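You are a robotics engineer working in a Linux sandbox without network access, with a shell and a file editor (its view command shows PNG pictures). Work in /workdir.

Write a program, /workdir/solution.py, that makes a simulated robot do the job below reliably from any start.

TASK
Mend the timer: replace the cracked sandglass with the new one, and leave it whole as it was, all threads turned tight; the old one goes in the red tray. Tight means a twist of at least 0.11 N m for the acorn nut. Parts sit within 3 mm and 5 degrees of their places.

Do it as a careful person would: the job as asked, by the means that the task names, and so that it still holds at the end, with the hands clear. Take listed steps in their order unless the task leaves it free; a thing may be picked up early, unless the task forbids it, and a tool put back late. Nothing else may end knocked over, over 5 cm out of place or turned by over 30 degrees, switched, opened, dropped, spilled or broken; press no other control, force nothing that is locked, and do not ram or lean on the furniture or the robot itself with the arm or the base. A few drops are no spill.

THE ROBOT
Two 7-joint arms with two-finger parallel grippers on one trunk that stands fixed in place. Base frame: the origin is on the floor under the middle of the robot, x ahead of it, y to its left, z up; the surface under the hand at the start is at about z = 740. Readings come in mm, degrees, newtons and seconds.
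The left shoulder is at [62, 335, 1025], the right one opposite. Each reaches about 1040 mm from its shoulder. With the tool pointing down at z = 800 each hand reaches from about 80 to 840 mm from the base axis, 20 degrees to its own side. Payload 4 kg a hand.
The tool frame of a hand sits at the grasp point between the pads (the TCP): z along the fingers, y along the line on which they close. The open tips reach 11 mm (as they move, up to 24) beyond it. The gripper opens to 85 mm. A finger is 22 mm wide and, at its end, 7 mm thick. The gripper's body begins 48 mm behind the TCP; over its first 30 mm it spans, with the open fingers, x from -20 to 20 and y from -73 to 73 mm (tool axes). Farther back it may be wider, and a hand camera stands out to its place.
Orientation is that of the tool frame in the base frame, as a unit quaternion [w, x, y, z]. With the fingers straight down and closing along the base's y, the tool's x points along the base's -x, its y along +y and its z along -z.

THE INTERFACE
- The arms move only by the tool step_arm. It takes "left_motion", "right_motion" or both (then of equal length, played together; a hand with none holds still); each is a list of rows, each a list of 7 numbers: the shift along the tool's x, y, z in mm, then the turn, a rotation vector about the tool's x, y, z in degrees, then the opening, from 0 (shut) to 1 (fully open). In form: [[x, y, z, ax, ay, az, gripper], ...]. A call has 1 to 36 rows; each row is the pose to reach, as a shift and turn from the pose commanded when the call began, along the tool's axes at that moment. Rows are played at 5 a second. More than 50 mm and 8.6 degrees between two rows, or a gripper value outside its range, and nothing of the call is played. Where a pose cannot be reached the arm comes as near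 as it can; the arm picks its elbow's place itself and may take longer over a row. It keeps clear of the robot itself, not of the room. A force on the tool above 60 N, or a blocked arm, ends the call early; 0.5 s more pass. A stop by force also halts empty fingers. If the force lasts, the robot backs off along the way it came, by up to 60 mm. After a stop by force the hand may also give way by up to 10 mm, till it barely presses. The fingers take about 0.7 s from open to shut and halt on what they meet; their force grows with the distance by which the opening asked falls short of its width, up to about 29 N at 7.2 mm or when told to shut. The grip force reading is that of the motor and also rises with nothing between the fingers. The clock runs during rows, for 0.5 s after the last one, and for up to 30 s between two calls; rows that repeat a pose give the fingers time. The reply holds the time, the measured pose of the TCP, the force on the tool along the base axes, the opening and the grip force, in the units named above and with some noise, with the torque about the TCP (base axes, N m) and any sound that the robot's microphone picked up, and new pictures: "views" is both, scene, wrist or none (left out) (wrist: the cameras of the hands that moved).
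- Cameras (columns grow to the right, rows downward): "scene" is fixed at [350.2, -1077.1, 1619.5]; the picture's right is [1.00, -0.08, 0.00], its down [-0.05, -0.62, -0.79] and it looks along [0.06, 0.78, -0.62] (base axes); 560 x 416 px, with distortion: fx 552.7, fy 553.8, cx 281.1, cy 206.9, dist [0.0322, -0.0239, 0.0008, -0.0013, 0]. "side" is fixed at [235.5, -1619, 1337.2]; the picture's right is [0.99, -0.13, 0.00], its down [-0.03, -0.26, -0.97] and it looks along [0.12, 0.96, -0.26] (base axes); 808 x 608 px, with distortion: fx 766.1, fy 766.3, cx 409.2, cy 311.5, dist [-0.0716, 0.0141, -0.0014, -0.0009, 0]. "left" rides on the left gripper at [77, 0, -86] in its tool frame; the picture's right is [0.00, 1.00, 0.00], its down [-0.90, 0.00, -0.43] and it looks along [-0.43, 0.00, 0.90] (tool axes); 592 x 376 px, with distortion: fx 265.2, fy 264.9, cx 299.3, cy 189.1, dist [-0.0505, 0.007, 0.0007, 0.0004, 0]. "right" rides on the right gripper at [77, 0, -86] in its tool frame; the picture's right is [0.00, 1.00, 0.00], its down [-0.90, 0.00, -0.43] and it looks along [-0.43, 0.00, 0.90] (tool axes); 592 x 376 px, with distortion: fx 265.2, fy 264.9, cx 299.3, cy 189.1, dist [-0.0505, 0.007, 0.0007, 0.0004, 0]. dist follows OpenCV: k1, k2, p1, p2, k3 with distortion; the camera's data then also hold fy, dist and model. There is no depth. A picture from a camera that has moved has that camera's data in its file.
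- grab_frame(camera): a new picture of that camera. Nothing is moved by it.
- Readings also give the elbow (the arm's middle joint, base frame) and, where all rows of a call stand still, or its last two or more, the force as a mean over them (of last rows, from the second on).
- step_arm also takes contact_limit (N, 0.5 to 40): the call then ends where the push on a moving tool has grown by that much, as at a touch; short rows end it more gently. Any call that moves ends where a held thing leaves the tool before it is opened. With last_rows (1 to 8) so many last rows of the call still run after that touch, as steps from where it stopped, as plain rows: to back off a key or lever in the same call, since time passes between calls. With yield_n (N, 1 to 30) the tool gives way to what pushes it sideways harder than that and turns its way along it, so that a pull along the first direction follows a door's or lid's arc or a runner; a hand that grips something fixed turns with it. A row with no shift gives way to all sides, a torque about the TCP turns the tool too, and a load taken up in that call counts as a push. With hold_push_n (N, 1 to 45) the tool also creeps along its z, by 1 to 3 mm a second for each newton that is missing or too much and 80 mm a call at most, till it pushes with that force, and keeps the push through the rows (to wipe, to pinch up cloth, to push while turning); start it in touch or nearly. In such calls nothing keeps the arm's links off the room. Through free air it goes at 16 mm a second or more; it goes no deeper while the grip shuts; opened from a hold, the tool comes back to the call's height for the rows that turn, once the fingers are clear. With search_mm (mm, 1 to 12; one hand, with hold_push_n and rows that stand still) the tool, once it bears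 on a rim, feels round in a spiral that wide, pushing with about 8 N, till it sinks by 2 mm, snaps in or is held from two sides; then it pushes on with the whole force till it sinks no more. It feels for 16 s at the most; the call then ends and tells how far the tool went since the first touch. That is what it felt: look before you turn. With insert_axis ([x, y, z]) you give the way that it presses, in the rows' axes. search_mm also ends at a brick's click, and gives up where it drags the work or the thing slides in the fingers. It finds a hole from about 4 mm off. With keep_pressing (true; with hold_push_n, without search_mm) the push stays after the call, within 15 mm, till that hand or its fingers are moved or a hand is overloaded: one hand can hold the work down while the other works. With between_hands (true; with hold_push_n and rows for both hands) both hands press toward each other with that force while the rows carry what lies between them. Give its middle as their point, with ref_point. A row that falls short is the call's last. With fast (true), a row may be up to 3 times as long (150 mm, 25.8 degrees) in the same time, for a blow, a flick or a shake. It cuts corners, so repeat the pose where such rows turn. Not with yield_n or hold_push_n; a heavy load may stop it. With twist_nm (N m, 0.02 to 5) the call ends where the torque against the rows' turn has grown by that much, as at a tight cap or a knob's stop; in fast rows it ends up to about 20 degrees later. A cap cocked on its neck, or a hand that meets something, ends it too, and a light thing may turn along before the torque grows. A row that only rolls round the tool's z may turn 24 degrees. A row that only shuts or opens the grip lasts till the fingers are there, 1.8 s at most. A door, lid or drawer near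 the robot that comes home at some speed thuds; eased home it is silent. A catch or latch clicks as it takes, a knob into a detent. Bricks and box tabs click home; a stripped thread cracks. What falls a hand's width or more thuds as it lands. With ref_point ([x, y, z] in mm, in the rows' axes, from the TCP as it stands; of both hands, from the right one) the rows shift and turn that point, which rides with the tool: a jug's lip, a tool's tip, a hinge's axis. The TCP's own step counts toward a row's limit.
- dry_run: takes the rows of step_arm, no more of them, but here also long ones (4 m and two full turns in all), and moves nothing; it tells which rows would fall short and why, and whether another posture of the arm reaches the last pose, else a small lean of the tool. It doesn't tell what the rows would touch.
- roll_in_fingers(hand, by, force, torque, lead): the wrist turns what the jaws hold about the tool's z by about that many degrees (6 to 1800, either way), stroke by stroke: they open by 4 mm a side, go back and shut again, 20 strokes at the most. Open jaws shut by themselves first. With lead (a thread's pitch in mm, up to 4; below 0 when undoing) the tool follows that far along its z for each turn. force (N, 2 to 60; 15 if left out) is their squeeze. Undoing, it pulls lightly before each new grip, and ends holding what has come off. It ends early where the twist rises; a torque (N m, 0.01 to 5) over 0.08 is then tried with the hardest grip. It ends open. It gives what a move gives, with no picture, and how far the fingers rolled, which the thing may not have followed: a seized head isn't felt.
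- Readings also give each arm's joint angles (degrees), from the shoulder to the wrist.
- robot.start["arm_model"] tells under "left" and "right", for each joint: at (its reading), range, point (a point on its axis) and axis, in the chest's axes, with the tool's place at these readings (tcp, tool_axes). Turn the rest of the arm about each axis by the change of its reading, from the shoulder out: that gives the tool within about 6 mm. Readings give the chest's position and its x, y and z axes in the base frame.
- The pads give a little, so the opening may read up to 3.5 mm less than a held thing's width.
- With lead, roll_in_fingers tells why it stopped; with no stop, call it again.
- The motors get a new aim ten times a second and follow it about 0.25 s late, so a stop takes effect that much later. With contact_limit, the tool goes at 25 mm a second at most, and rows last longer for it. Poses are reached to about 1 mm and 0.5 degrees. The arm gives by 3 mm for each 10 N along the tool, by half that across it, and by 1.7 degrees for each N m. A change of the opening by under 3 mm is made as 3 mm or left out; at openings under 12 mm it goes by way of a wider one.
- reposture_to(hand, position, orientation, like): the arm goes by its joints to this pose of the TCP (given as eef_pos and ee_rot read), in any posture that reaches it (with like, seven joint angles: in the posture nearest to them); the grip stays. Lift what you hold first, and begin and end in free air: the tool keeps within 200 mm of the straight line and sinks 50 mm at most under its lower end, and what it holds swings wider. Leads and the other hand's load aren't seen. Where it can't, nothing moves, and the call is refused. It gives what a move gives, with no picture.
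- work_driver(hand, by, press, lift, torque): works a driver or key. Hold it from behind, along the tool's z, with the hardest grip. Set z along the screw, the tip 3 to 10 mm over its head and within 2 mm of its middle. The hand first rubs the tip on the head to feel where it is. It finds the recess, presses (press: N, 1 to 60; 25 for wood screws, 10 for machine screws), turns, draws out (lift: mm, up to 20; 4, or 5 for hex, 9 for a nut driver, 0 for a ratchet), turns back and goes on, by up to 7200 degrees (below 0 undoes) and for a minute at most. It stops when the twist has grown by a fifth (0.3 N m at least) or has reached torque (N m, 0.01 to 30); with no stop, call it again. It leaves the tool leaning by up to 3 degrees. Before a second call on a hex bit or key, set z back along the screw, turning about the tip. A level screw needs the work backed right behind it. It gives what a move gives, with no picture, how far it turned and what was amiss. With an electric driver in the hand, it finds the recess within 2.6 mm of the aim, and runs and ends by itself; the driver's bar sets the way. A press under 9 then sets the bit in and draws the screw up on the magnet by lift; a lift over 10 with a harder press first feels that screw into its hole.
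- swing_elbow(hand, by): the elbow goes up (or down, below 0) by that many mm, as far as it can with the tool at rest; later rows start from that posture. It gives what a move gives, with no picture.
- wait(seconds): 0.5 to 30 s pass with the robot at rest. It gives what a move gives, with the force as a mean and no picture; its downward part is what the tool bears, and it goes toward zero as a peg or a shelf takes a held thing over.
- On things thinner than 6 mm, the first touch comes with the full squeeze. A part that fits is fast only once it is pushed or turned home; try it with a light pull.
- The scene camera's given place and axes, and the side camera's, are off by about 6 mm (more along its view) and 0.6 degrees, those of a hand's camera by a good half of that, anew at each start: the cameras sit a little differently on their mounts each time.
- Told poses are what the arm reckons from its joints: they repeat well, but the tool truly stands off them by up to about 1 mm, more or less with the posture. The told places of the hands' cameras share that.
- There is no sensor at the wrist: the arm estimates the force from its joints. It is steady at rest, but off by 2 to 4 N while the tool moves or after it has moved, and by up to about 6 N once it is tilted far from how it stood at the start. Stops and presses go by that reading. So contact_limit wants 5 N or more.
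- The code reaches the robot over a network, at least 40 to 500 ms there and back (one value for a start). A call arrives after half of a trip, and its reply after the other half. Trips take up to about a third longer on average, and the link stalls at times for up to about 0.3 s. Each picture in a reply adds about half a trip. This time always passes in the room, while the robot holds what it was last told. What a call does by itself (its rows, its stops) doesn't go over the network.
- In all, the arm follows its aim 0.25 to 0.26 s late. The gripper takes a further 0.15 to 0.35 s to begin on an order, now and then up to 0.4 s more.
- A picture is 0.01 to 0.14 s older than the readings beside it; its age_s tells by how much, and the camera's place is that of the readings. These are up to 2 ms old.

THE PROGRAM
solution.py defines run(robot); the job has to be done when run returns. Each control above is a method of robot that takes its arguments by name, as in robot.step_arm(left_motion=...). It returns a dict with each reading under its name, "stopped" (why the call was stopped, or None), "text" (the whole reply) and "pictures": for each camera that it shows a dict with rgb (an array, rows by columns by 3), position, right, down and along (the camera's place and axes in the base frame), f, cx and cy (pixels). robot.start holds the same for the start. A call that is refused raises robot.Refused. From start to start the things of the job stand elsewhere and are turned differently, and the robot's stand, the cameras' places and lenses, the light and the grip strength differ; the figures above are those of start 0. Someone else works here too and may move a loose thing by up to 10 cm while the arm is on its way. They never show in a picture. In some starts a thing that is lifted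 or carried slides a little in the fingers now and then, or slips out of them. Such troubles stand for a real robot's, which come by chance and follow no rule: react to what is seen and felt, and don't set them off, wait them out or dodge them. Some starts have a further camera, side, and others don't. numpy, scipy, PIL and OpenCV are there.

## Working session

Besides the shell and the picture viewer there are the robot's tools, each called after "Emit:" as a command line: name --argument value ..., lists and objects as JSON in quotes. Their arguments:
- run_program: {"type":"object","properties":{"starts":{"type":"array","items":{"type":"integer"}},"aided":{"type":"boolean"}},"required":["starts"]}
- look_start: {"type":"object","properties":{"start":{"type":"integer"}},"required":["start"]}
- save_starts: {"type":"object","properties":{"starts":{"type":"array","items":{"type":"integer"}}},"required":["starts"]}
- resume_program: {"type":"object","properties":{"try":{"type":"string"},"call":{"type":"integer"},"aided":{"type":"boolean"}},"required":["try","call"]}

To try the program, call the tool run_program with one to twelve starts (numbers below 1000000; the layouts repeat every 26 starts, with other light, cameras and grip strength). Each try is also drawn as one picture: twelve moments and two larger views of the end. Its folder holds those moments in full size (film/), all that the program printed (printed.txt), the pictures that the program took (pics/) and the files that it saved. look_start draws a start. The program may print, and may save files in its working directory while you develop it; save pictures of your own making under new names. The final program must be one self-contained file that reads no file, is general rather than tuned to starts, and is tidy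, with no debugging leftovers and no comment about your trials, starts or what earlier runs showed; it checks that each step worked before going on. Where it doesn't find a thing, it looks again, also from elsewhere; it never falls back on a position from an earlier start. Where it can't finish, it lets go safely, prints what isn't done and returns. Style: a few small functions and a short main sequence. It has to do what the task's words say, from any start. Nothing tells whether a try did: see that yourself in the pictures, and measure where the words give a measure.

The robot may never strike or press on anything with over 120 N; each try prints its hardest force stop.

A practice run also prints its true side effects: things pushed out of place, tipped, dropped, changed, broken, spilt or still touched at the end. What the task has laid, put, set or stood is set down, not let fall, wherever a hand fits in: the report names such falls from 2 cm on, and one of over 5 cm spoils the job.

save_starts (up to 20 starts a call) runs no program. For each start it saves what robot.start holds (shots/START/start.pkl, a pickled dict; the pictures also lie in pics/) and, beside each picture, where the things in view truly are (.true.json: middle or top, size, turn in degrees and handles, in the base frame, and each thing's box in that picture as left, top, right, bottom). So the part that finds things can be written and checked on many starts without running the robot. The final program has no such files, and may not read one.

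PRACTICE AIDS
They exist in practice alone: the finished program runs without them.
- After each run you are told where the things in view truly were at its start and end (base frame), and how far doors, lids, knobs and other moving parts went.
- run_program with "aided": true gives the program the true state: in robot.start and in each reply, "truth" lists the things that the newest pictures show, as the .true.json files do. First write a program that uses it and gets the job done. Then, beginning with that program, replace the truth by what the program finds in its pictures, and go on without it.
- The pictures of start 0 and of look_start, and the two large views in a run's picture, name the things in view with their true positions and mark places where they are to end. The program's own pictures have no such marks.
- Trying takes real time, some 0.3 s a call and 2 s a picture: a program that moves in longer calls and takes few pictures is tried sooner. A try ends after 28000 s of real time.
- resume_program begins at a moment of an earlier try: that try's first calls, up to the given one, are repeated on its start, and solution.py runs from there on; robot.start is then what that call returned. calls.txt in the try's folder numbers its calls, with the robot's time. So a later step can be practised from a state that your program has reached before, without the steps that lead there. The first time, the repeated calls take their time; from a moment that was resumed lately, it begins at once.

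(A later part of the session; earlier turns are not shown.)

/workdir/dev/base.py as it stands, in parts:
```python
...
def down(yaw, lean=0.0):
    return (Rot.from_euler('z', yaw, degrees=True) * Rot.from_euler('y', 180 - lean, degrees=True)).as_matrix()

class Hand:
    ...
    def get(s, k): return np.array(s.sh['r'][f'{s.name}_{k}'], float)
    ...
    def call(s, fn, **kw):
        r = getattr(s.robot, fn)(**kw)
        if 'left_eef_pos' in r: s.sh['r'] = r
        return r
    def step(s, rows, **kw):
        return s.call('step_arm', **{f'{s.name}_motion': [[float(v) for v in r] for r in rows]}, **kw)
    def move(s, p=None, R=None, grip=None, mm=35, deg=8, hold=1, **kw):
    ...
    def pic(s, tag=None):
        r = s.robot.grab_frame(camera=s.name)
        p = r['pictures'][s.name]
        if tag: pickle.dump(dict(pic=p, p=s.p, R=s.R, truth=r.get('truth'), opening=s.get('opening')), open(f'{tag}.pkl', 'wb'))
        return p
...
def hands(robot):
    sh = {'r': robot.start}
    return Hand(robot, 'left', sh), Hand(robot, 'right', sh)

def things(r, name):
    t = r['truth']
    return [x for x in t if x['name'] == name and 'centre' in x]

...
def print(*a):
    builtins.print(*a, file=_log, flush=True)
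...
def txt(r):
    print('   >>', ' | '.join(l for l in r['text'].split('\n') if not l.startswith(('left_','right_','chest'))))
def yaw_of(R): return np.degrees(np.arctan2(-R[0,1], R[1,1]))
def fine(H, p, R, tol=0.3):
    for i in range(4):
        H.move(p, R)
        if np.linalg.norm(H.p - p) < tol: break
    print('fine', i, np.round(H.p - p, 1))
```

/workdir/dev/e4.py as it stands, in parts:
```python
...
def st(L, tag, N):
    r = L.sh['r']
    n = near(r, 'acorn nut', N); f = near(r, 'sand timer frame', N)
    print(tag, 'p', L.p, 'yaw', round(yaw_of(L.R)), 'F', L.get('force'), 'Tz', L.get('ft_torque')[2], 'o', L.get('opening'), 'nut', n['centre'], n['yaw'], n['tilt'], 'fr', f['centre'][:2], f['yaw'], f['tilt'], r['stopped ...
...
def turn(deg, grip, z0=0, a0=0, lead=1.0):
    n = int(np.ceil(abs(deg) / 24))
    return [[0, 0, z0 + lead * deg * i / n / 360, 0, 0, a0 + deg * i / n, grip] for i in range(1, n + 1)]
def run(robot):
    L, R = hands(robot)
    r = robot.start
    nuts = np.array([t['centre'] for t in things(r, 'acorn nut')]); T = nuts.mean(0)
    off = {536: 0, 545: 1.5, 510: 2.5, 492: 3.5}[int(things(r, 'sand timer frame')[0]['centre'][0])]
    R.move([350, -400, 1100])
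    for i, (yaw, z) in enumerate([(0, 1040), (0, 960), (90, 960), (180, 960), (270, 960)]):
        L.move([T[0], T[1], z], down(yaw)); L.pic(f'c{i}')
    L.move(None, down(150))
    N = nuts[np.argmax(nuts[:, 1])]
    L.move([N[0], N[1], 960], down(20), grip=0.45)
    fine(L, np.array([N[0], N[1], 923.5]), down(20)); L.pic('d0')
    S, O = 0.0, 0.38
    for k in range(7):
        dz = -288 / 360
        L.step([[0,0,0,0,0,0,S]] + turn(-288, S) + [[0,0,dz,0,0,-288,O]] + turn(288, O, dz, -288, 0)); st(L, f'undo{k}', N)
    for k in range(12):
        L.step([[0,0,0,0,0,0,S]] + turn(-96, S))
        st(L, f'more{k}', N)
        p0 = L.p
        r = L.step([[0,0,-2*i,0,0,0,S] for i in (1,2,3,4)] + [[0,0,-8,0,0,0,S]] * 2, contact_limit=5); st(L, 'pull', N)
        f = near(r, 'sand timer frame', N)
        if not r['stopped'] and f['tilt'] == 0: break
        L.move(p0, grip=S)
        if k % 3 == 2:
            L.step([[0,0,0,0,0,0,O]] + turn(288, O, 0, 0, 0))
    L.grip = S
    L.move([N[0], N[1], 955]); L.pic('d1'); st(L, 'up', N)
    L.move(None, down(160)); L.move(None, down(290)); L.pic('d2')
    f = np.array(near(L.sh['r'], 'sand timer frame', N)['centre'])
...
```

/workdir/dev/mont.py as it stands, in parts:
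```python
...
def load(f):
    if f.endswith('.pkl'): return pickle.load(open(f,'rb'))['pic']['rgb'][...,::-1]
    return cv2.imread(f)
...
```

```bash
cd /workdir; for d in $(ls -d runs/* | tail -4); do echo $d; ls -l --time-style=full-iso $d/solution.py $d/log.txt | awk '{print $7}'; done; cat $(ls -d runs/* | tail -4 | head -1)/log.txt | cut -c1-260
```

```text
runs/006_start1
03:19:04.959635931
03:09:31.583957174
runs/006_start15
03:18:12.834930378
03:09:35.140389455
runs/006_start2
03:16:57.979123680
03:09:32.969497885
runs/006_start6
03:18:59.142656308
03:09:35.815626195
fine 3 [-0.1 -0.4  0.1]
undo0 p [536.6 129.9 924. ] yaw 20 F [-1.   0.   0.3] Tz -0.06 o 32.4 nut [535.0, 130.0, 910.0] 167.0 0 fr [535.0, 80.0] -120.0 0 None 39.3 79
undo1 p [536.2 130.1 924.5] yaw 20 F [-1.6  0.5  1. ] Tz -0.03 o 32.8 nut [535.0, 130.0, 910.0] 95.0 0 fr [535.0, 80.0] -120.0 0 None 49.7 109
undo2 p [535.9 129.5 925.8] yaw 20 F [-0.8 -0.3  0.5] Tz -0.06 o 32.4 nut [535.0, 130.0, 911.0] 23.0 0 fr [535.0, 80.0] -119.0 0 None 59.9 141
undo3 p [536.3 130.1 927.4] yaw 19 F [-1.   0.  -0.9] Tz -0.11 o 32.8 nut [535.0, 130.0, 912.0] -49.0 0 fr [536.0, 80.0] -119.0 0 None 69.7 170
undo4 p [536.5 129.6 927.7] yaw 20 F [-0.2  1.5  0.2] Tz -0.06 o 32.4 nut [535.0, 130.0, 913.0] -122.0 0 fr [536.0, 80.0] -120.0 0 None 79.3 200
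undo5 p [537.  129.3 928.6] yaw 20 F [-1.2 -0.3 -1.3] Tz -0.01 o 32.4 nut [536.0, 130.0, 914.0] 167.0 0 fr [536.0, 80.0] -120.0 0 None 89.2 231
undo6 p [536.2 129.5 928.8] yaw 20 F [-0.6  0.3 -1.7] Tz -0.04 o 32.8 nut [535.0, 130.0, 914.0] 96.0 0 fr [536.0, 80.0] -119.0 0 None 99.2 261
more0 p [536.4 130.5 928.7] yaw 116 F [-1.7  2.5  0.2] Tz -0.08 o 20.4 nut [536.0, 130.0, 915.0] -168.0 0 fr [536.0, 80.0] -120.0 0 None 101.7 272
pull p [536.3 129.7 929.3] yaw 116 F [-0.1  1.7 -0.7] Tz -0.02 o 20.4 nut [536.0, 129.0, 915.0] -169.0 0 fr [536.0, 80.0] -120.0 0 stopped in row 3 (left hand): the force on the tool changed by as much as was asked; the commanded pose now lies on the row's lin
more1 p [535.8 130.1 929.1] yaw -148 F [-0.8  1.1 -1.3] Tz -0.2 o 20.4 nut [535.0, 130.0, 915.0] -72.0 0 fr [536.0, 80.0] -120.0 0 None 105.7 290
pull p [536.5 130.  937.7] yaw -148 F [-0.9 -0.2 -0.9] Tz -0.26 o 20.4 nut [536.0, 130.0, 924.0] -73.0 0 fr [536.0, 80.0] -120.0 0 None 107.5 296
up p [535.7 129.5 954.6] yaw -148 F [-0.8 -1.1  0.6] Tz -0.18 o 20.4 nut [535.0, 129.0, 940.0] -72.0 0 fr [536.0, 80.0] -120.0 0 None 108.5 299
fine 1 [ 0.2 -0.1  0. ]
above p [536.7 130.2 936. ] yaw -70 F [ 0.9  0.2 -0.6] Tz 0.0 o 20.4 nut [536.0, 130.0, 922.0] 5.0 0 fr [536.0, 80.0] -120.0 0 None 117.0 322
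touch p [536.2 130.6 928.9] yaw -70 F [0.5 0.1 1.7] Tz 0.05 o 20.4 nut [536.0, 130.0, 915.0] 5.0 0 fr [536.0, 80.0] -120.0 0 stopped in row 11 (left hand): the force on the tool changed by as much as was asked; the commanded pose now lies on the row's line, as
   >> clock: 119.7 | left joints allow a turn about the tool's z of: [350.0, -90.0] | stopped in row 11 (left hand): the force on the tool changed by as much as was asked; the commanded pose now lies on the row's line, as far along as the tool got
in0 p [537.1 131.2 928.3] yaw 26 F [-1.4  3.1 -0.3] Tz -0.01 o 20.4 nut [537.0, 131.0, 914.0] 101.0 0 fr [536.0, 81.0] -120.0 0 None 124.0 354
back p [536.  129.8 928.1] yaw -70 F [-1.2  0.2  0.7] Tz -0.02 o 32.4 nut [537.0, 131.0, 914.0] 101.0 0 fr [536.0, 81.0] -120.0 0 None 129.0 363
in1 p [537.4 131.4 927.8] yaw 26 F [-1.6  2.8  0.4] Tz -0.05 o 20.8 nut [536.0, 131.0, 913.0] -164.0 0 fr [536.0, 81.0] -120.0 0 None 133.9 386
back p [536.6 130.  927.7] yaw -70 F [-0.5  0.6  0.1] Tz -0.08 o 32.4 nut [536.0, 131.0, 913.0] -164.0 0 fr [536.0, 81.0] -120.0 0 None 138.6 394
in2 p [538.9 132.  927.6] yaw 26 F [0.  3.3 0.4] Tz -0.09 o 20.8 nut [537.0, 131.0, 913.0] -68.0 0 fr [537.0, 82.0] -121.0 0 None 143.2 413
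back p [537.2 129.5 927.2] yaw -70 F [-0.9 -0.2  0. ] Tz -0.08 o 32.8 nut [537.0, 132.0, 913.0] -68.0 0 fr [537.0, 82.0] -121.0 0 None 147.9 422
in3 p [539.1 132.1 928. ] yaw 26 F [-0.9  3.9  1.3] Tz -0.01 o 20.8 nut [536.0, 131.0, 913.0] 28.0 1 fr [536.0, 82.0] -121.0 1 None 153.1 446
back p [536.3 130.3 925.7] yaw -70 F [-0.9  0.9  0.6] Tz -0.07 o 32.8 nut [537.0, 133.0, 912.0] 28.0 0 fr [536.0, 83.0] -121.0 0 None 158.4 458
in4 p [535.5 131.  926.8] yaw -113 F [-0.7  0.9  0.6] Tz -0.01 o 20.8 nut [536.0, 133.0, 912.0] -14.0 0 fr [536.0, 83.0] -120.0 0 stopped in row 4 (left hand): the torque grew by the amount asked; the commanded pose is now the measured one 160.6 466
   >> clock: 160.6 | left joints allow a turn about the tool's z of: [310.0, -130.0] | stopped in row 4 (left hand): the torque grew by the amount asked; the commanded pose is now the measured one
tw0.1 p [535.4 131.6 926.5] yaw -113 F [-2.9  1.7  1.4] Tz -0.1 o 20.8 nut [536.0, 134.0, 912.0] -44.0 0 fr [536.0, 84.0] -120.0 0 None 165.7 485
tw0.15 p [534.2 131.8 926.3] yaw -113 F [-2.7  3.4  0.1] Tz -0.06 o 20.4 nut [535.0, 135.0, 912.0] -73.0 0 fr [535.0, 85.0] -120.0 0 None 170.8 503
tw0.2 p [535.5 131.7 926.9] yaw -113 F [-3.5  1.6 -0.8] Tz 0.02 o 20.8 nut [537.0, 136.0, 912.0] -103.0 0 fr [536.0, 86.0] -121.0 0 None 175.8 522
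tw0.3 p [534.8 131.9 926.7] yaw -113 F [-2.4  2.2  0.9] Tz -0.02 o 20.4 nut [536.0, 137.0, 911.0] -132.0 0 fr [536.0, 87.0] -120.0 0 None 180.7 540
roll p [534.2 138.3 927.6] yaw 157 F [-0.5  0.   0.5] Tz 0.0 o 31.2 nut [538.0, 137.0, 911.0] 138.0 0 fr [537.0, 87.0] -121.0 0 None 187.9 572
   >> clock: 187.9 | fingers rolled: 90.0 | strokes: 2
```

```bash
cd /workdir; for s in 2 6 15; do echo == $s; grep -v -e '^undo' -e '^back' -e '^fine' runs/006_start$s/log.txt | sed 's/stopped in row \([0-9]*\) (left hand): the \([a-z]*\).*/STOP \1 \2/; s/\.0\([],]\)/\1/g' | grep -v '>>' | cut -c1-150; done
```

```text
== 2
more0 p [535.9 137.1 929.7] yaw 116 F [0.8 2.1 0.3] Tz 0.01 o 20.7 nut [536, 137, 915] -159.0 0 fr [545, 88] -110.0 0 None 100.2 270
pull p [535.1 137.4 929.7] yaw 116 F [-0.2  2.1  1.1] Tz 0.14 o 20.7 nut [535, 137, 915] -159.0 0 fr [544, 88] -110.0 0 STOP 3 force
more1 p [536.6 138.  930.6] yaw -148 F [-0.1  4.6  0.7] Tz 0.11 o 20.7 nut [536, 137, 915] -64.0 0 fr [545, 88] -110.0 0 None 104.3 288
pull p [536.5 136.2 938.3] yaw -148 F [0.  1.  0.8] Tz 0.01 o 20.7 nut [536, 135, 923] -64.0 0 fr [545, 88] -110.0 0 None 106.1 294
up p [536.1 136.3 954.6] yaw -148 F [ 0.7  1.4 -0.3] Tz 0.03 o 20.7 nut [536, 136, 939] -64.0 0 fr [545, 88] -110.0 0 None 107.1 297
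above p [537.6 138.2 935.9] yaw -70 F [-0.7  0.8  2.7] Tz 0.33 o 20.7 nut [538, 137, 921] 14.0 1 fr [545, 88] -110.0 0 None 114.7 315
touch p [536.8 139.2 931.4] yaw -70 F [-0.9  2.7  0.7] Tz 0.29 o 20.7 nut [537, 139, 916] 16.0 0 fr [546, 90] -109.0 0 STOP 9 force
in0 p [538.3 139.1 929.9] yaw 26 F [ 0.2  3.1 -2. ] Tz 0.28 o 20.7 nut [539, 139, 915] 112.0 0 fr [547, 90] -111.0 0 None 121.7 344
in1 p [538.1 138.2 931.9] yaw -83 F [0.3 2.7 2.5] Tz -0.02 o 20.7 nut [538, 140, 914] 100.0 0 fr [546, 91] -110.0 0 STOP 2 torque
tw0.1 p [538.8 139.3 932.1] yaw -52 F [1.6 0.8 1.6] Tz 0.31 o 20.7 nut [538, 140, 914] 100.0 0 fr [546, 91] -110.0 0 STOP 1 torque
tw0.15 p [537.9 139.3 932.1] yaw -52 F [-2.4  3.2  1.6] Tz 0.17 o 20.7 nut [537, 140, 914] 70.0 0 fr [546, 91] -110.0 0 None 136.3 384
tw0.2 p [537.7 138.9 932.6] yaw -52 F [1.9 0.4 1.5] Tz 0.12 o 20.7 nut [537, 140, 914] 40.0 0 fr [546, 91] -110.0 0 None 141.6 400
tw0.3 p [537.8 139.1 932. ] yaw -52 F [-1.8  3.5  1.1] Tz 0.03 o 20.7 nut [537, 140, 914] 10.0 0 fr [546, 91] -110.0 0 None 146.6 417
roll p [535.5 140.  932.1] yaw -142 F [0.4 1.7 0.5] Tz 0.14 o 31.6 nut [537, 141, 914] -80.0 0 fr [546, 91] -110.0 0 None 153.8 444
== 6
more0 p [470.6  28.5 929.8] yaw 116 F [-3.8  0.5  1. ] Tz 0.12 o 20.9 nut [471, 28, 915] -123.0 0 fr [509, -5] -71.0 0 None 107.7 271
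pull p [470.7  28.4 929.8] yaw 116 F [-3.1  0.2  1.1] Tz 0.13 o 20.9 nut [471, 28, 915] -122.0 0 fr [509, -5] -71.0 0 STOP 3 force
more1 p [470.9  27.5 930.6] yaw -148 F [-4.   0.5  0.3] Tz 0.12 o 20.9 nut [471, 28, 916] -26.0 0 fr [509, -4] -71.0 0 None 112.9 294
pull p [471.6  27.1 938.6] yaw -148 F [-2.4 -1.9 -0.6] Tz -0.05 o 20.9 nut [472, 27, 923] -27.0 0 fr [509, -4] -71.0 0 None 115.0 301
up p [472.4  27.9 955. ] yaw -148 F [-2.4 -2.6 -1.3] Tz -0.06 o 20.9 nut [473, 28, 940] -27.0 0 fr [509, -4] -71.0 0 None 116.3 305
above p [474.1  26.6 935.7] yaw -70 F [-3.1 -1.4 -1.2] Tz 0.12 o 20.9 nut [474, 27, 921] 51.0 0 fr [509, -4] -71.0 0 None 129.6 334
touch p [474.4  26.7 932.1] yaw -70 F [-2.4 -1.7 -0.4] Tz 0.16 o 20.9 nut [474, 27, 917] 51.0 0 fr [509, -4] -71.0 0 STOP 9 force
in0 p [474.1  26.4 932.1] yaw 26 F [-1.5 -0.2  4. ] Tz 0.15 o 20.9 nut [473, 26, 917] 147.0 0 fr [509, -4] -71.0 0 None 137.5 363
in1 p [473.8  28.  932.4] yaw 26 F [-7.2  2.8  3.3] Tz 0.12 o 20.3 nut [470, 26, 916] 10.0 1 fr [508, -4] -70.0 1 None 147.7 402
in2 p [471.2  29.7 930.2] yaw -117 F [-1.4  0.6  0.9] Tz -0.03 o 20.3 nut [474, 36, 914] -15.0 0 fr [509, 1] -74.0 0 STOP 4 torque
tw0.1 p [469.4  29.9 930.7] yaw -117 F [-6.3  2.1  1.2] Tz 0.08 o 20.3 nut [472, 36, 914] -43.0 0 fr [509, 2] -73.0 0 None 162.0 453
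tw0.15 p [469.5  29.5 931.3] yaw -117 F [-6.4  2.1  2.8] Tz 0.08 o 20.3 nut [472, 36, 914] -73.0 0 fr [509, 2] -73.0 0 None 168.4 477
tw0.2 p [469.1  29.7 931.2] yaw -117 F [-7.9  1.8  4.3] Tz -0.02 o 20.3 nut [472, 37, 914] -102.0 0 fr [509, 3] -73.0 0 None 174.9 501
tw0.3 p [469.1  29.9 930.9] yaw -116 F [-7.3  2.1  3.9] Tz 0.16 o 20.3 nut [472, 37, 914] -132.0 0 fr [509, 3] -73.0 0 None 182.0 530
roll p [467.   40.6 931.6] yaw 153 F [-1.2  0.2 -0.6] Tz 0.04 o 31.6 nut [472, 38, 913] 138.0 0 fr [509, 4] -73.0 0 None 189.6 563
== 15
more0 p [460.  129.7 929.6] yaw 116 F [-1.9  3.3  0.5] Tz -0.08 o 20.7 nut [461, 128, 915] -150.0 0 fr [491, 88] -83.0 0 None 97.7 263
pull p [461.2 129.  930.5] yaw 116 F [-1.3  2.8 -1.6] Tz -0.11 o 20.7 nut [462, 127, 916] -149.0 1 fr [491, 88] -84.0 1 STOP 4 force
more1 p [460.6 127.8 930.6] yaw -148 F [-2.9  1.7 -1.9] Tz -0.07 o 20.7 nut [462, 128, 915] -53.0 1 fr [491, 88] -84.0 0 None 102.0 281
pull p [460.9 127.4 937.8] yaw -148 F [ 1.   2.5 -3.4] Tz -0.15 o 20.7 nut [462, 128, 923] -53.0 1 fr [491, 88] -84.0 0 None 103.8 287
up p [463.2 127.1 955.2] yaw -148 F [-0.1  1.8 -1.1] Tz -0.06 o 20.7 nut [465, 128, 940] -53.0 1 fr [491, 88] -84.0 0 None 104.9 290
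above p [465.3 128.  935.9] yaw -70 F [ 1.3  0.8 -0.3] Tz 0.0 o 20.7 nut [465, 129, 921] 25.0 1 fr [491, 88] -84.0 0 None 113.7 312
touch p [465.3 128.2 931.9] yaw -70 F [ 1.1  0.7 -0.5] Tz -0.04 o 20.7 nut [465, 129, 917] 25.0 1 fr [491, 88] -84.0 0 STOP 8 force
in0 p [465.2 128.1 931.8] yaw 26 F [ 0.7  1.2 -0.1] Tz -0.09 o 20.7 nut [465, 127, 918] 122.0 1 fr [491, 88] -84.0 0 None 120.3 334
in1 p [466.  128.9 930.6] yaw 26 F [-0.1  2.2 -0.8] Tz -0.09 o 0.0 nut [488, 165, 751] -64.0 0 fr [491, 88] -84.0 0 None 129.1 354
in2 p [465.5 128.2 929.8] yaw 26 F [ 1.   1.3 -2. ] Tz -0.11 o 0.0 nut [488, 165, 751] -64.0 0 fr [491, 88] -84.0 0 None 138.5 372
in3 p [465.6 128.6 928.9] yaw 26 F [ 0.8  1.5 -0.6] Tz -0.1 o 0.0 nut [488, 165, 751] -64.0 0 fr [491, 88] -84.0 0 None 147.8 393
in4 p [465.6 127.7 928.9] yaw 26 F [1.  1.2 0.8] Tz -0.07 o 0.0 nut [488, 166, 751] -62.0 0 fr [491, 90] -85.0 0 None 157.4 419
in5 p [465.8 127.4 930. ] yaw -118 F [ 1.2  0.9 -2.3] Tz -0.1 o 0.0 nut [488, 167, 751] -60.0 0 fr [491, 91] -86.0 0 STOP 4 held
tw0.1 p [465.8 127.6 930.1] yaw -118 F [ 0.5  1.7 -1.2] Tz 0.0 o 0.0 nut [489, 168, 751] -60.0 0 fr [492, 91] -86.0 0 None 170.1 461
tw0.15 p [465.9 127.9 930.2] yaw -117 F [ 1.   0.3 -1.2] Tz -0.02 o 0.0 nut [489, 168, 751] -60.0 0 fr [492, 91] -86.0 0 None 175.8 478
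tw0.2 p [465.3 127.4 930.1] yaw -117 F [ 0.7  2.4 -1. ] Tz -0.07 o 0.0 nut [489, 168, 751] -60.0 0 fr [492, 91] -86.0 0 None 181.1 493
tw0.3 p [465.8 127.7 930.2] yaw -118 F [ 0.6  0.6 -0.4] Tz -0.05 o 0.0 nut [489, 168, 751] -59.0 0 fr [492, 92] -87.0 0 None 186.5 510
roll p [465.9 127.2 930.2] yaw -118 F [ 1.8  1.  -1.4] Tz -0.04 o 0.0 nut [489, 168, 751] -59.0 0 fr [492, 92] -87.0 0 the jaws are shut, and hold not
```

```bash
cd /workdir; python3 - <<'E'
s=open('dev/e4.py').read()
head=s[:s.index('def run(robot)')]
open('dev/e5.py','w').write(head+'''
def run(robot):
    L, R = hands(robot)
    r = robot.start
    nuts = np.array([t['centre'] for t in things(r, 'acorn nut')]); T = nuts.mean(0)
    R.move([350, -400, 1100])
    for i, (yaw, z) in enumerate([(0, 1040), (0, 960), (90, 960), (180, 960), (270, 960)]):
        L.move([T[0], T[1], z], down(yaw)); L.pic(f'c{i}')
    L.move(None, down(150))
    S, O = 0.0, 0.38
    for N, tq in zip(nuts, (0.12, 0.2, 0.4)):
        L.move([N[0], N[1], 960], down(100), grip=0.45)
        fine(L, np.array([N[0], N[1], 923.5]), down(100)); st(L, 'at', N)
        L.step([[0,0,0,0,0,0,S]] + turn(-96, S)); st(L, 'loosened', N)
        L.step([[0,0,0,0,0,0,O]]); 
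        r = L.call('roll_in_fingers', hand='left', by=200, force=30, lead=1.0, torque=tq); st(L, f'roll{tq}', N); txt(r)
        y0 = yaw_of(L.R)
        r = L.step([[0,0,0,0,0,0,S]] + [[0,0,0,0,0,4*i,S] for i in range(1, 13)]); st(L, f'slip', N); txt(r); print(L.get('finger_force'))
        L.step([[0,0,0,0,0,0,0.45]]); st(L, 'open', N)
        L.move([N[0], N[1], 960], None, grip=0.45)
        L.move(None, down(100))
''')
E
cat dev/base.py dev/e5.py > solution.py
```

```text
(no output)
```

Emit:
run_program --starts '[0,3,9,12,14,20]' --aided true

```text
start 0: the program ran to its end; ended at 123 s after 48 calls; force stops 0; side effects: none; picture: runs/007_start0/film.png
truly, at the start (base frame, mm): sand timer frame middle [346.0, -36.0, 823.0], turned -133.0 degrees; new sandglass middle [542.0, 189.0, 813.0], turned 55.0 degrees; timer top plate middle [346.0, -36.0, 904.0], turned -133.0 degrees; acorn nut middle [382.0, -71.0, 909.0], turned -133.0 degrees; acorn nut middle [357.0, 12.0, 909.0], turned -133.0 degrees; acorn nut middle [298.0, -51.0, 909.0], turned -133.0 degrees; cracked sandglass middle [346.0, -36.0, 823.0], turned -133.0 degrees; red tray top [473.0, -296.0, 744.0], turned -90.0 degrees; red tray middle [473.0, -296.0, 755.0], turned -90.0 degrees; glass board middle [492.0, 192.0, 744.0], turned -80.0 degrees
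truly, at the end (base frame, mm): sand timer frame middle [344.0, -37.0, 823.0], turned -134.0 degrees; new sandglass middle [542.0, 189.0, 813.0], turned 55.0 degrees; timer top plate middle [344.0, -36.0, 904.0], turned -134.0 degrees; acorn nut middle [380.0, -71.0, 909.0], turned -149.0 degrees; acorn nut middle [356.0, 12.0, 909.0], turned -150.0 degrees; acorn nut middle [296.0, -51.0, 909.0], turned -150.0 degrees; cracked sandglass middle [344.0, -37.0, 823.0], turned -134.0 degrees; red tray top [473.0, -296.0, 744.0], turned -90.0 degrees; red tray middle [473.0, -296.0, 755.0], turned -90.0 degrees; glass board middle [492.0, 192.0, 744.0], turned -80.0 degrees; duster middle [597.0, -546.0, 763.0], its own corners [[653.0, -537.0, 741.0], [601.0, -634.0, 747.0], [556.0, -632.0, 741.0], [613.0, -438.0, 749.0]], 19% lying open

start 3: the program ran to its end; ended at 122 s after 48 calls; force stops 0; side effects: none; picture: runs/007_start3/film.png
truly, at the start (base frame, mm): sand timer frame middle [545.0, 46.0, 823.0], turned -142.0 degrees; new sandglass middle [419.0, 290.0, 813.0], turned 127.0 degrees; timer top plate middle [545.0, 46.0, 904.0], turned -142.0 degrees; acorn nut middle [576.0, 7.0, 909.0], turned -142.0 degrees; acorn nut middle [563.0, 93.0, 909.0], turned -142.0 degrees; acorn nut middle [496.0, 39.0, 909.0], turned -142.0 degrees; cracked sandglass middle [545.0, 46.0, 823.0], turned -142.0 degrees; red tray top [448.0, -200.0, 744.0], turned -80.0 degrees; glass board middle [485.0, 319.0, 744.0], turned -107.0 degrees; red tray middle [448.0, -200.0, 755.0], turned -80.0 degrees
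truly, at the end (base frame, mm): sand timer frame middle [483.0, 14.0, 823.0], turned 179.0 degrees; new sandglass middle [419.0, 290.0, 813.0], turned 127.0 degrees; timer top plate middle [482.0, 14.0, 904.0], turned 179.0 degrees; acorn nut middle [481.0, -36.0, 909.0], turned 158.0 degrees; acorn nut middle [526.0, 38.0, 909.0], turned 170.0 degrees; acorn nut middle [440.0, 40.0, 909.0], turned 179.0 degrees; cracked sandglass middle [483.0, 14.0, 823.0], turned 179.0 degrees; red tray top [448.0, -200.0, 744.0], turned -80.0 degrees; red tray middle [448.0, -200.0, 755.0], turned -80.0 degrees; glass board middle [485.0, 319.0, 744.0], turned -107.0 degrees; sand timer leaflet middle [795.0, 198.0, 873.0], turned -95.0 degrees; duster middle [597.0, -446.0, 763.0], its own corners [[653.0, -437.0, 741.0], [600.0, -534.0, 747.0], [556.0, -532.0, 741.0], [613.0, -338.0, 749.0]], 19% lying open

start 9: the program ran to its end; ended at 123 s after 48 calls; force stops 0; side effects: none; picture: runs/007_start9/film.png
truly, at the start (base frame, mm): sand timer frame middle [452.0, -37.0, 823.0], turned -159.0 degrees; new sandglass middle [616.0, 195.0, 813.0], turned -19.0 degrees; timer top plate middle [451.0, -37.0, 904.0], turned -159.0 degrees; acorn nut middle [470.0, -84.0, 909.0], turned -159.0 degrees; acorn nut middle [483.0, 2.0, 909.0], turned -159.0 degrees; acorn nut middle [402.0, -29.0, 909.0], turned -159.0 degrees; cracked sandglass middle [452.0, -37.0, 823.0], turned -159.0 degrees; red tray top [538.0, -280.0, 744.0], turned -88.0 degrees; red tray middle [538.0, -280.0, 755.0], turned -88.0 degrees
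truly, at the end (base frame, mm): sand timer frame middle [451.0, -37.0, 823.0], turned -159.0 degrees; new sandglass middle [616.0, 195.0, 813.0], turned -19.0 degrees; timer top plate middle [451.0, -36.0, 904.0], turned -159.0 degrees; acorn nut middle [469.0, -83.0, 909.0], turned -176.0 degrees; acorn nut middle [482.0, 2.0, 909.0], turned -176.0 degrees; acorn nut middle [401.0, -29.0, 909.0], turned -178.0 degrees; cracked sandglass middle [451.0, -37.0, 823.0], turned -159.0 degrees; red tray top [538.0, -280.0, 744.0], turned -88.0 degrees; glass board middle [566.0, 198.0, 744.0], turned -90.0 degrees; red tray middle [538.0, -280.0, 755.0], turned -88.0 degrees

start 12: the program ran to its end; ended at 126 s after 48 calls; force stops 0; side effects: none; picture: runs/007_start12/film.png
truly, at the start (base frame, mm): sand timer frame middle [496.0, 50.0, 823.0], turned -129.0 degrees; new sandglass middle [544.0, 224.0, 813.0], turned -33.0 degrees; timer top plate middle [496.0, 50.0, 904.0], turned -129.0 degrees; acorn nut middle [535.0, 19.0, 909.0], turned -129.0 degrees; acorn nut middle [504.0, 99.0, 909.0], turned -129.0 degrees; acorn nut middle [449.0, 32.0, 909.0], turned -129.0 degrees; cracked sandglass middle [496.0, 50.0, 823.0], turned -129.0 degrees; red tray top [566.0, -232.0, 744.0], turned -70.0 degrees; red tray middle [566.0, -232.0, 755.0], turned -70.0 degrees
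truly, at the end (base frame, mm): sand timer frame middle [496.0, 50.0, 823.0], turned -128.0 degrees; new sandglass middle [544.0, 224.0, 813.0], turned -33.0 degrees; timer top plate middle [495.0, 50.0, 904.0], turned -128.0 degrees; acorn nut middle [535.0, 19.0, 909.0], turned -145.0 degrees; acorn nut middle [503.0, 100.0, 909.0], turned -145.0 degrees; acorn nut middle [449.0, 32.0, 909.0], turned -146.0 degrees; cracked sandglass middle [496.0, 50.0, 823.0], turned -128.0 degrees; red tray top [566.0, -232.0, 744.0], turned -70.0 degrees; glass board middle [580.0, 258.0, 744.0], turned -78.0 degrees; red tray middle [566.0, -232.0, 755.0], turned -70.0 degrees

start 14: the program ran to its end; ended at 138 s after 48 calls; force stops 0; side effects: none; picture: runs/007_start14/film.png
truly, at the start (base frame, mm): sand timer frame middle [368.0, 51.0, 823.0], turned -54.0 degrees; new sandglass middle [446.0, 313.0, 813.0], turned -179.0 degrees; timer top plate middle [367.0, 51.0, 904.0], turned -54.0 degrees; acorn nut middle [408.0, 80.0, 909.0], turned -54.0 degrees; acorn nut middle [322.0, 71.0, 909.0], turned -54.0 degrees; acorn nut middle [373.0, 1.0, 909.0], turned -54.0 degrees; cracked sandglass middle [368.0, 51.0, 823.0], turned -54.0 degrees; red tray top [464.0, -152.0, 744.0], turned -92.0 degrees; red tray middle [464.0, -152.0, 755.0], turned -92.0 degrees; glass board middle [491.0, 318.0, 744.0], turned -94.0 degrees
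truly, at the end (base frame, mm): sand timer frame middle [366.0, 50.0, 823.0], turned -55.0 degrees; new sandglass middle [446.0, 313.0, 813.0], turned -179.0 degrees; timer top plate middle [366.0, 50.0, 904.0], turned -55.0 degrees; acorn nut middle [407.0, 78.0, 909.0], turned -72.0 degrees; acorn nut middle [321.0, 71.0, 909.0], turned -72.0 degrees; acorn nut middle [370.0, 0.0, 909.0], turned -82.0 degrees; cracked sandglass middle [366.0, 50.0, 823.0], turned -55.0 degrees; red tray top [464.0, -152.0, 744.0], turned -92.0 degrees; red tray middle [464.0, -152.0, 755.0], turned -92.0 degrees; glass board middle [491.0, 318.0, 744.0], turned -94.0 degrees; duster middle [597.0, -446.0, 763.0], its own corners [[653.0, -437.0, 741.0], [601.0, -534.0, 747.0], [556.0, -532.0, 741.0], [613.0, -338.0, 749.0]], 19% lying open

start 20: the program ran to its end; ended at 127 s after 47 calls; force stops 0; side effects: none; picture: runs/007_start20/film.png
truly, at the start (base frame, mm): sand timer frame middle [453.0, 103.0, 823.0], turned -120.0 degrees; new sandglass middle [422.0, 347.0, 813.0], turned -165.0 degrees; timer top plate middle [453.0, 103.0, 904.0], turned -120.0 degrees; acorn nut middle [497.0, 77.0, 909.0], turned -120.0 degrees; acorn nut middle [453.0, 153.0, 909.0], turned -120.0 degrees; acorn nut middle [410.0, 78.0, 909.0], turned -120.0 degrees; cracked sandglass middle [453.0, 103.0, 823.0], turned -120.0 degrees; red tray top [472.0, -142.0, 744.0], turned -72.0 degrees; red tray middle [472.0, -142.0, 755.0], turned -72.0 degrees; glass board middle [484.0, 348.0, 744.0], turned -91.0 degrees
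truly, at the end (base frame, mm): sand timer frame middle [453.0, 101.0, 823.0], turned -123.0 degrees; new sandglass middle [422.0, 347.0, 813.0], turned -165.0 degrees; timer top plate middle [452.0, 102.0, 904.0], turned -123.0 degrees; acorn nut middle [494.0, 74.0, 909.0], turned -141.0 degrees; acorn nut middle [455.0, 151.0, 909.0], turned -141.0 degrees; acorn nut middle [408.0, 79.0, 909.0], turned -143.0 degrees; cracked sandglass middle [453.0, 101.0, 823.0], turned -123.0 degrees; red tray top [472.0, -142.0, 744.0], turned -72.0 degrees; red tray middle [472.0, -142.0, 755.0], turned -72.0 degrees; glass board middle [484.0, 348.0, 744.0], turned -91.0 degrees; sand timer leaflet middle [812.0, 53.0, 873.0], turned -87.0 degrees; duster middle [597.0, -396.0, 763.0], its own corners [[653.0, -387.0, 741.0], [600.0, -484.0, 747.0], [556.0, -482.0, 741.0], [613.0, -288.0, 749.0]], 19% lying open
```

```bash
cd /workdir; for d in $(ls -d runs/007*); do echo $d $(ls -l --time-style=full-iso $d/solution.py $d/log.txt | awk '{print substr($7,1,8)}'); grep -v -e '^fine' -e '^open' -e '^loos' $d/log.txt | sed 's/\.0\([], ]\)/\1/g; s/p \[[^]]*\]//; s/F \[[^]]*\]//; s/clock: [0-9.]* | //; s/left joints allow[^]]*\]//; s/o [0-9.]* nut \[[^]]*\]/nut/' | awk 'length>1' | cut -c1-250 | tr '\n' ';' | sed 's/;at/\nat/g; s/   >> //g'; echo; done
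```

```text
runs/007_start0 03:28:16 03:22:22
at  yaw 101  Tz 0.06 nut -133 0 fr [346, -36] -133 0 None 25.6 38;roll0.12  yaw 143  Tz 0.06 nut -142 0 fr [345, -38] -135 0 the twist at the wrist rose to the torque asked for 44.9 107;fingers rolled: 93 | strokes: 3 | stopped: the twist at the wrist rose to the torque asked for;slip  yaw 96  Tz 0.28 nut -150 0 fr [345, -38] -135 0 None 48.5 124;;28.9
at  yaw 100  Tz 0.04 nut -135 0 fr [345, -38] -135 0 None 57.4 142;roll0.2  yaw 130  Tz 0.01 nut -151 0 fr [346, -36] -135 0 the twist at the wrist rose to the torque asked for 77.5 224;fingers rolled: 117 | strokes: 3 | stopped: the twist at the wrist rose to the torque asked for;slip  yaw 83  Tz 0.23 nut -151 0 fr [346, -36] -135 0 None 81.1 240;;28.5
at  yaw 100  Tz 0.09 nut -135 0 fr [346, -36] -135 0 None 90.6 257;roll0.4  yaw -3  Tz 0.1 nut -150 0 fr [344, -37] -134 0 None 112.8 334;fingers rolled: 200 | strokes: 2;slip  yaw -50  Tz 0.25 nut -150 0 fr [344, -37] -134 0 None 116.4 349;;29.1;
runs/007_start12 03:27:51 03:21:52
at  yaw 100  Tz 0.02 nut -129 0 fr [496, 50] -129 0 None 27.9 40;roll0.12  yaw 149  Tz -0.11 nut -136 0 fr [496, 50] -129 0 the twist at the wrist rose to the torque asked for 47.8 114;fingers rolled: 94 | strokes: 3 | stopped: the twist at the wrist rose to the torque asked for;slip  yaw 101  Tz 0.26 nut -145 0 fr [496, 50] -129 0 None 51.4 126;;38.9
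at  yaw 100  Tz 0.1 nut -129 0 fr [496, 50] -129 0 None 60.4 140;roll0.2  yaw 139  Tz -0.08 nut -145 0 fr [496, 50] -128 0 the twist at the wrist rose to the torque asked for 80.3 219;fingers rolled: 94 | strokes: 3 | stopped: the twist at the wrist rose to the torque asked for;slip  yaw 91  Tz 0.12 nut -145 0 fr [496, 50] -128 0 None 84.1 236;;38.5
at  yaw 100  Tz 0.06 nut -128 0 fr [496, 50] -128 0 None 93.5 252;roll0.4  yaw 37  Tz 0.08 nut -146 0 fr [496, 50] -128 0 it turns too hard, or the strokes slip, at about 0.37 N m 116.4 340;fingers rolled: 123 | strokes: 3 | stopped: it turns too hard, or the strokes slip, at about 0.37 N m;slip  yaw -11  Tz 0.18 nut -146 0 fr [496, 50] -128 0 None 120.4 355;;39.2;
runs/007_start14 03:28:55 03:21:51
at  yaw 100  Tz -0.02 nut -54 0 fr [368, 51] -54 0 None 28 44;roll0.12  yaw 152  Tz 0.03 nut -68 0 fr [368, 50] -54 0 the twist at the wrist rose to the torque asked for 47.3 103;fingers rolled: 93 | strokes: 3 | stopped: the twist at the wrist rose to the torque asked for;slip  yaw 105  Tz 0.21 nut -71 0 fr [368, 51] -54 0 None 50.9 116;;37.7
at  yaw 100  Tz 0.09 nut -54 0 fr [368, 51] -54 0 None 60 131;roll0.2  yaw 131  Tz 0.11 nut -64 0 fr [367, 51] -54 0 the twist at the wrist rose to the torque asked for 88.1 214;fingers rolled: 99 | strokes: 3 | stopped: the twist at the wrist rose to the torque asked for;slip  yaw 84  Tz 0.21 nut -72 0 fr [367, 51] -54 0 None 91.7 230;;37.9
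at  yaw 100  Tz -0.01 nut -54 0 fr [367, 51] -54 0 None 101.2 247;roll0.4  yaw -14  Tz 0.18 nut -81 0 fr [366, 50] -55 0 None 127 390;fingers rolled: 200 | strokes: 4;slip  yaw -62  Tz 0.24 nut -82 0 fr [366, 50] -55 0 None 130.8 418;;37.9;
runs/007_start20 03:28:01 03:21:52
at  yaw 100  Tz -0.11 nut -120 0 fr [453, 103] -120 0 None 27.6 42;roll0.12  yaw 151  Tz -0.1 nut -135 0 fr [453, 102] -121 0 the twist at the wrist rose to the torque asked for 46.9 104;fingers rolled: 94 | strokes: 3 | stopped: the twist at the wrist rose to the torque asked for;slip  yaw 103  Tz 0.03 nut -139 0 fr [453, 102] -121 0 None 50.9 117;;40.5
at  yaw 100  Tz -0.04 nut -121 0 fr [453, 102] -121 0 None 58.7 128;roll0.2  yaw 146  Tz -0.05 nut -138 0 fr [453, 103] -121 0 the twist at the wrist rose to the torque asked for 78.7 202;fingers rolled: 94 | strokes: 3 | stopped: the twist at the wrist rose to the torque asked for;slip  yaw 99  Tz 0.12 nut -139 0 fr [453, 103] -121 0 None 82.2 219;;41.0
at  yaw 100  Tz -0.08 nut -121 0 fr [453, 103] -121 0 None 91 232;roll0.4  yaw -14  Tz -0.07 nut -143 0 fr [453, 102] -124 0 None 116.2 349;fingers rolled: 200 | strokes: 4;slip  yaw -62  Tz -0.06 nut -143 0 fr [453, 101] -123 0 None 119.8 365;;40.8;
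runs/007_start3 03:31:57 03:22:21
at  yaw 100  Tz 0.2 nut -142 0 fr [545, 46] -142 0 None 32.5 51;roll0.12  yaw 152  Tz -0.07 nut -147 0 fr [545, 46] -142 0 the twist at the wrist rose to the torque asked for 52.6 110;fingers rolled: 94 | strokes: 3 | stopped: the twist at the wrist rose to the torque asked for;slip  yaw 103  Tz 0.22 nut -175 1 fr [553, 55] -155 1 None 56.5 126;;42.3
at  yaw 100  Tz -0.01 nut -143 1 fr [553, 63] -148 1 None 69.1 181;roll0.2  yaw -165  Tz 0.28 nut -124 0 fr [569, 66] -119 0 the jaws are shut, and hold nothing 85 294;fingers rolled: 0 | strokes: 0 | stopped: the jaws are shut, and hold nothing;slip  yaw 148  Tz 0.3 nut -136 0 fr [564, 65] -132 0 None 88.5 322;;34.5
at  yaw 100  Tz 0.08 nut 172 2 fr [478, 18] -178 2 None 104.9 475;roll0.4  yaw -164  Tz 0.23 nut 170 0 fr [482, 15] 179 0 the jaws are shut, and hold nothing 112.7 556;fingers rolled: 0 | strokes: 0 | stopped: the jaws are shut, and hold nothing;slip  yaw 148  Tz 0.21 nut 170 0 fr [482, 15] 179 0 None 116.1 563;;33.5;
runs/007_start9 03:27:51 03:21:51
at  yaw 100  Tz -0.01 nut -159 0 fr [452, -37] -159 0 None 25.1 36;roll0.12  yaw 150  Tz -0.15 nut -165 0 fr [452, -37] -159 0 the twist at the wrist rose to the torque asked for 45.1 110;fingers rolled: 94 | strokes: 3 | stopped: the twist at the wrist rose to the torque asked for;slip  yaw 102  Tz 0.15 nut -176 0 fr [452, -37] -159 0 None 48.7 124;;37.7
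at  yaw 100  Tz -0.01 nut -159 0 fr [452, -37] -159 0 None 57.8 142;roll0.2  yaw 140  Tz -0.09 nut -176 0 fr [453, -37] -160 0 the twist at the wrist rose to the torque asked for 77.6 220;fingers rolled: 94 | strokes: 3 | stopped: the twist at the wrist rose to the torque asked for;slip  yaw 92  Tz -0.03 nut -177 0 fr [452, -37] -160 0 None 81.4 234;;38.1
at  yaw 100  Tz -0.09 nut -160 0 fr [452, -37] -160 0 None 90.3 247;roll0.4  yaw 37  Tz -0.11 nut -177 0 fr [451, -37] -159 0 it turns too hard, or the strokes slip, at about 0.38 N m 113.1 338;fingers rolled: 123 | strokes: 3 | stopped: it turns too hard, or the strokes slip, at about 0.38 N m;slip  yaw -11  Tz -0.09 nut -178 0 fr [451, -37] -159 0 None 116.7 354;;37.8;
```

```bash
cd /workdir
cat > dev/geo.py <<'E'
import numpy as np, cv2, pickle
from scipy.spatial.transform import Rotation as Rot
def axes(pic, cal=np.zeros(6)):
    A = np.array([pic['right'], pic['down'], pic['along']], float)
    return np.array(pic['position']) + A.T @ cal[:3], Rot.from_rotvec(np.radians(cal[3:])).as_matrix() @ A
def project(pic, P, cal=np.zeros(6)):
    o, A = axes(pic, cal)
    q = (P - o) @ A.T
    x, y = q[..., 0] / q[..., 2], q[..., 1] / q[..., 2]
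    k1, k2, p1, p2, k3 = pic['dist']; r2 = x * x + y * y
    s = 1 + k1 * r2 + k2 * r2 ** 2 + k3 * r2 ** 3
    return np.stack([pic['f'] * (x * s + 2 * p1 * x * y + p2 * (r2 + 2 * x * x)) + pic['cx'], pic['fy'] * (y * s + p1 * (r2 + 2 * y * y) + 2 * p2 * x * y) + pic['cy']], -1)
def ld(f): return pickle.load(open(f, 'rb'))
def vplane(pic, c, w=80, z0=735, z1=935, s=4, cal=np.zeros(6)):
    o, _ = axes(pic, cal); d = np.array([c[0] - o[0], c[1] - o[1], 0]); d /= np.linalg.norm(d); u = np.array([d[1], -d[0], 0])
    a, z = np.meshgrid(np.arange(-w, w, 1 / s), np.arange(z1, z0, -1 / s))
    P = np.array([c[0], c[1], 0]) + a[..., None] * u + z[..., None] * [0, 0, 1]
    uv = project(pic, P, cal).astype(np.float32)
    im = cv2.remap(np.ascontiguousarray(pic['rgb'][..., ::-1]), uv[..., 0], uv[..., 1], cv2.INTER_CUBIC)
    for k in range(int(z0 // 10 + 1) * 10, z1, 10):
        cv2.line(im, (0, int((z1 - k) * s)), (25, int((z1 - k) * s)), (255, 255, 255)); cv2.putText(im, str(k), (27, int((z1 - k) * s) + 4), 0, 0.4, (255, 255, 255))
    for k in range(-w, w, 10): cv2.line(im, ((k + w) * s, 0), ((k + w) * s, 20), (255, 255, 255))
    return im
E
python3 - <<'E'
import sys; sys.path.insert(0,'dev')
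from geo import *
a5=ld('runs/003_start1/a5.pkl')['pic']; a4=ld('runs/003_start1/a4.pkl')['pic']; a8=ld('runs/003_start1/a8.pkl')['pic']
print(a5['position'],a4['position'],a8['position'])
ims=[vplane(a5,(536,79),70,s=5),vplane(a5,(529,286),40,s=5),vplane(a4,(536,79),70,s=5)]
cv2.imwrite('/tmp/m.png',np.hstack(ims))
E
```

```text
[294.   78.9 855.9] [ 324.9   79.9 1004.6] [307.4 285.7 953.5]
```

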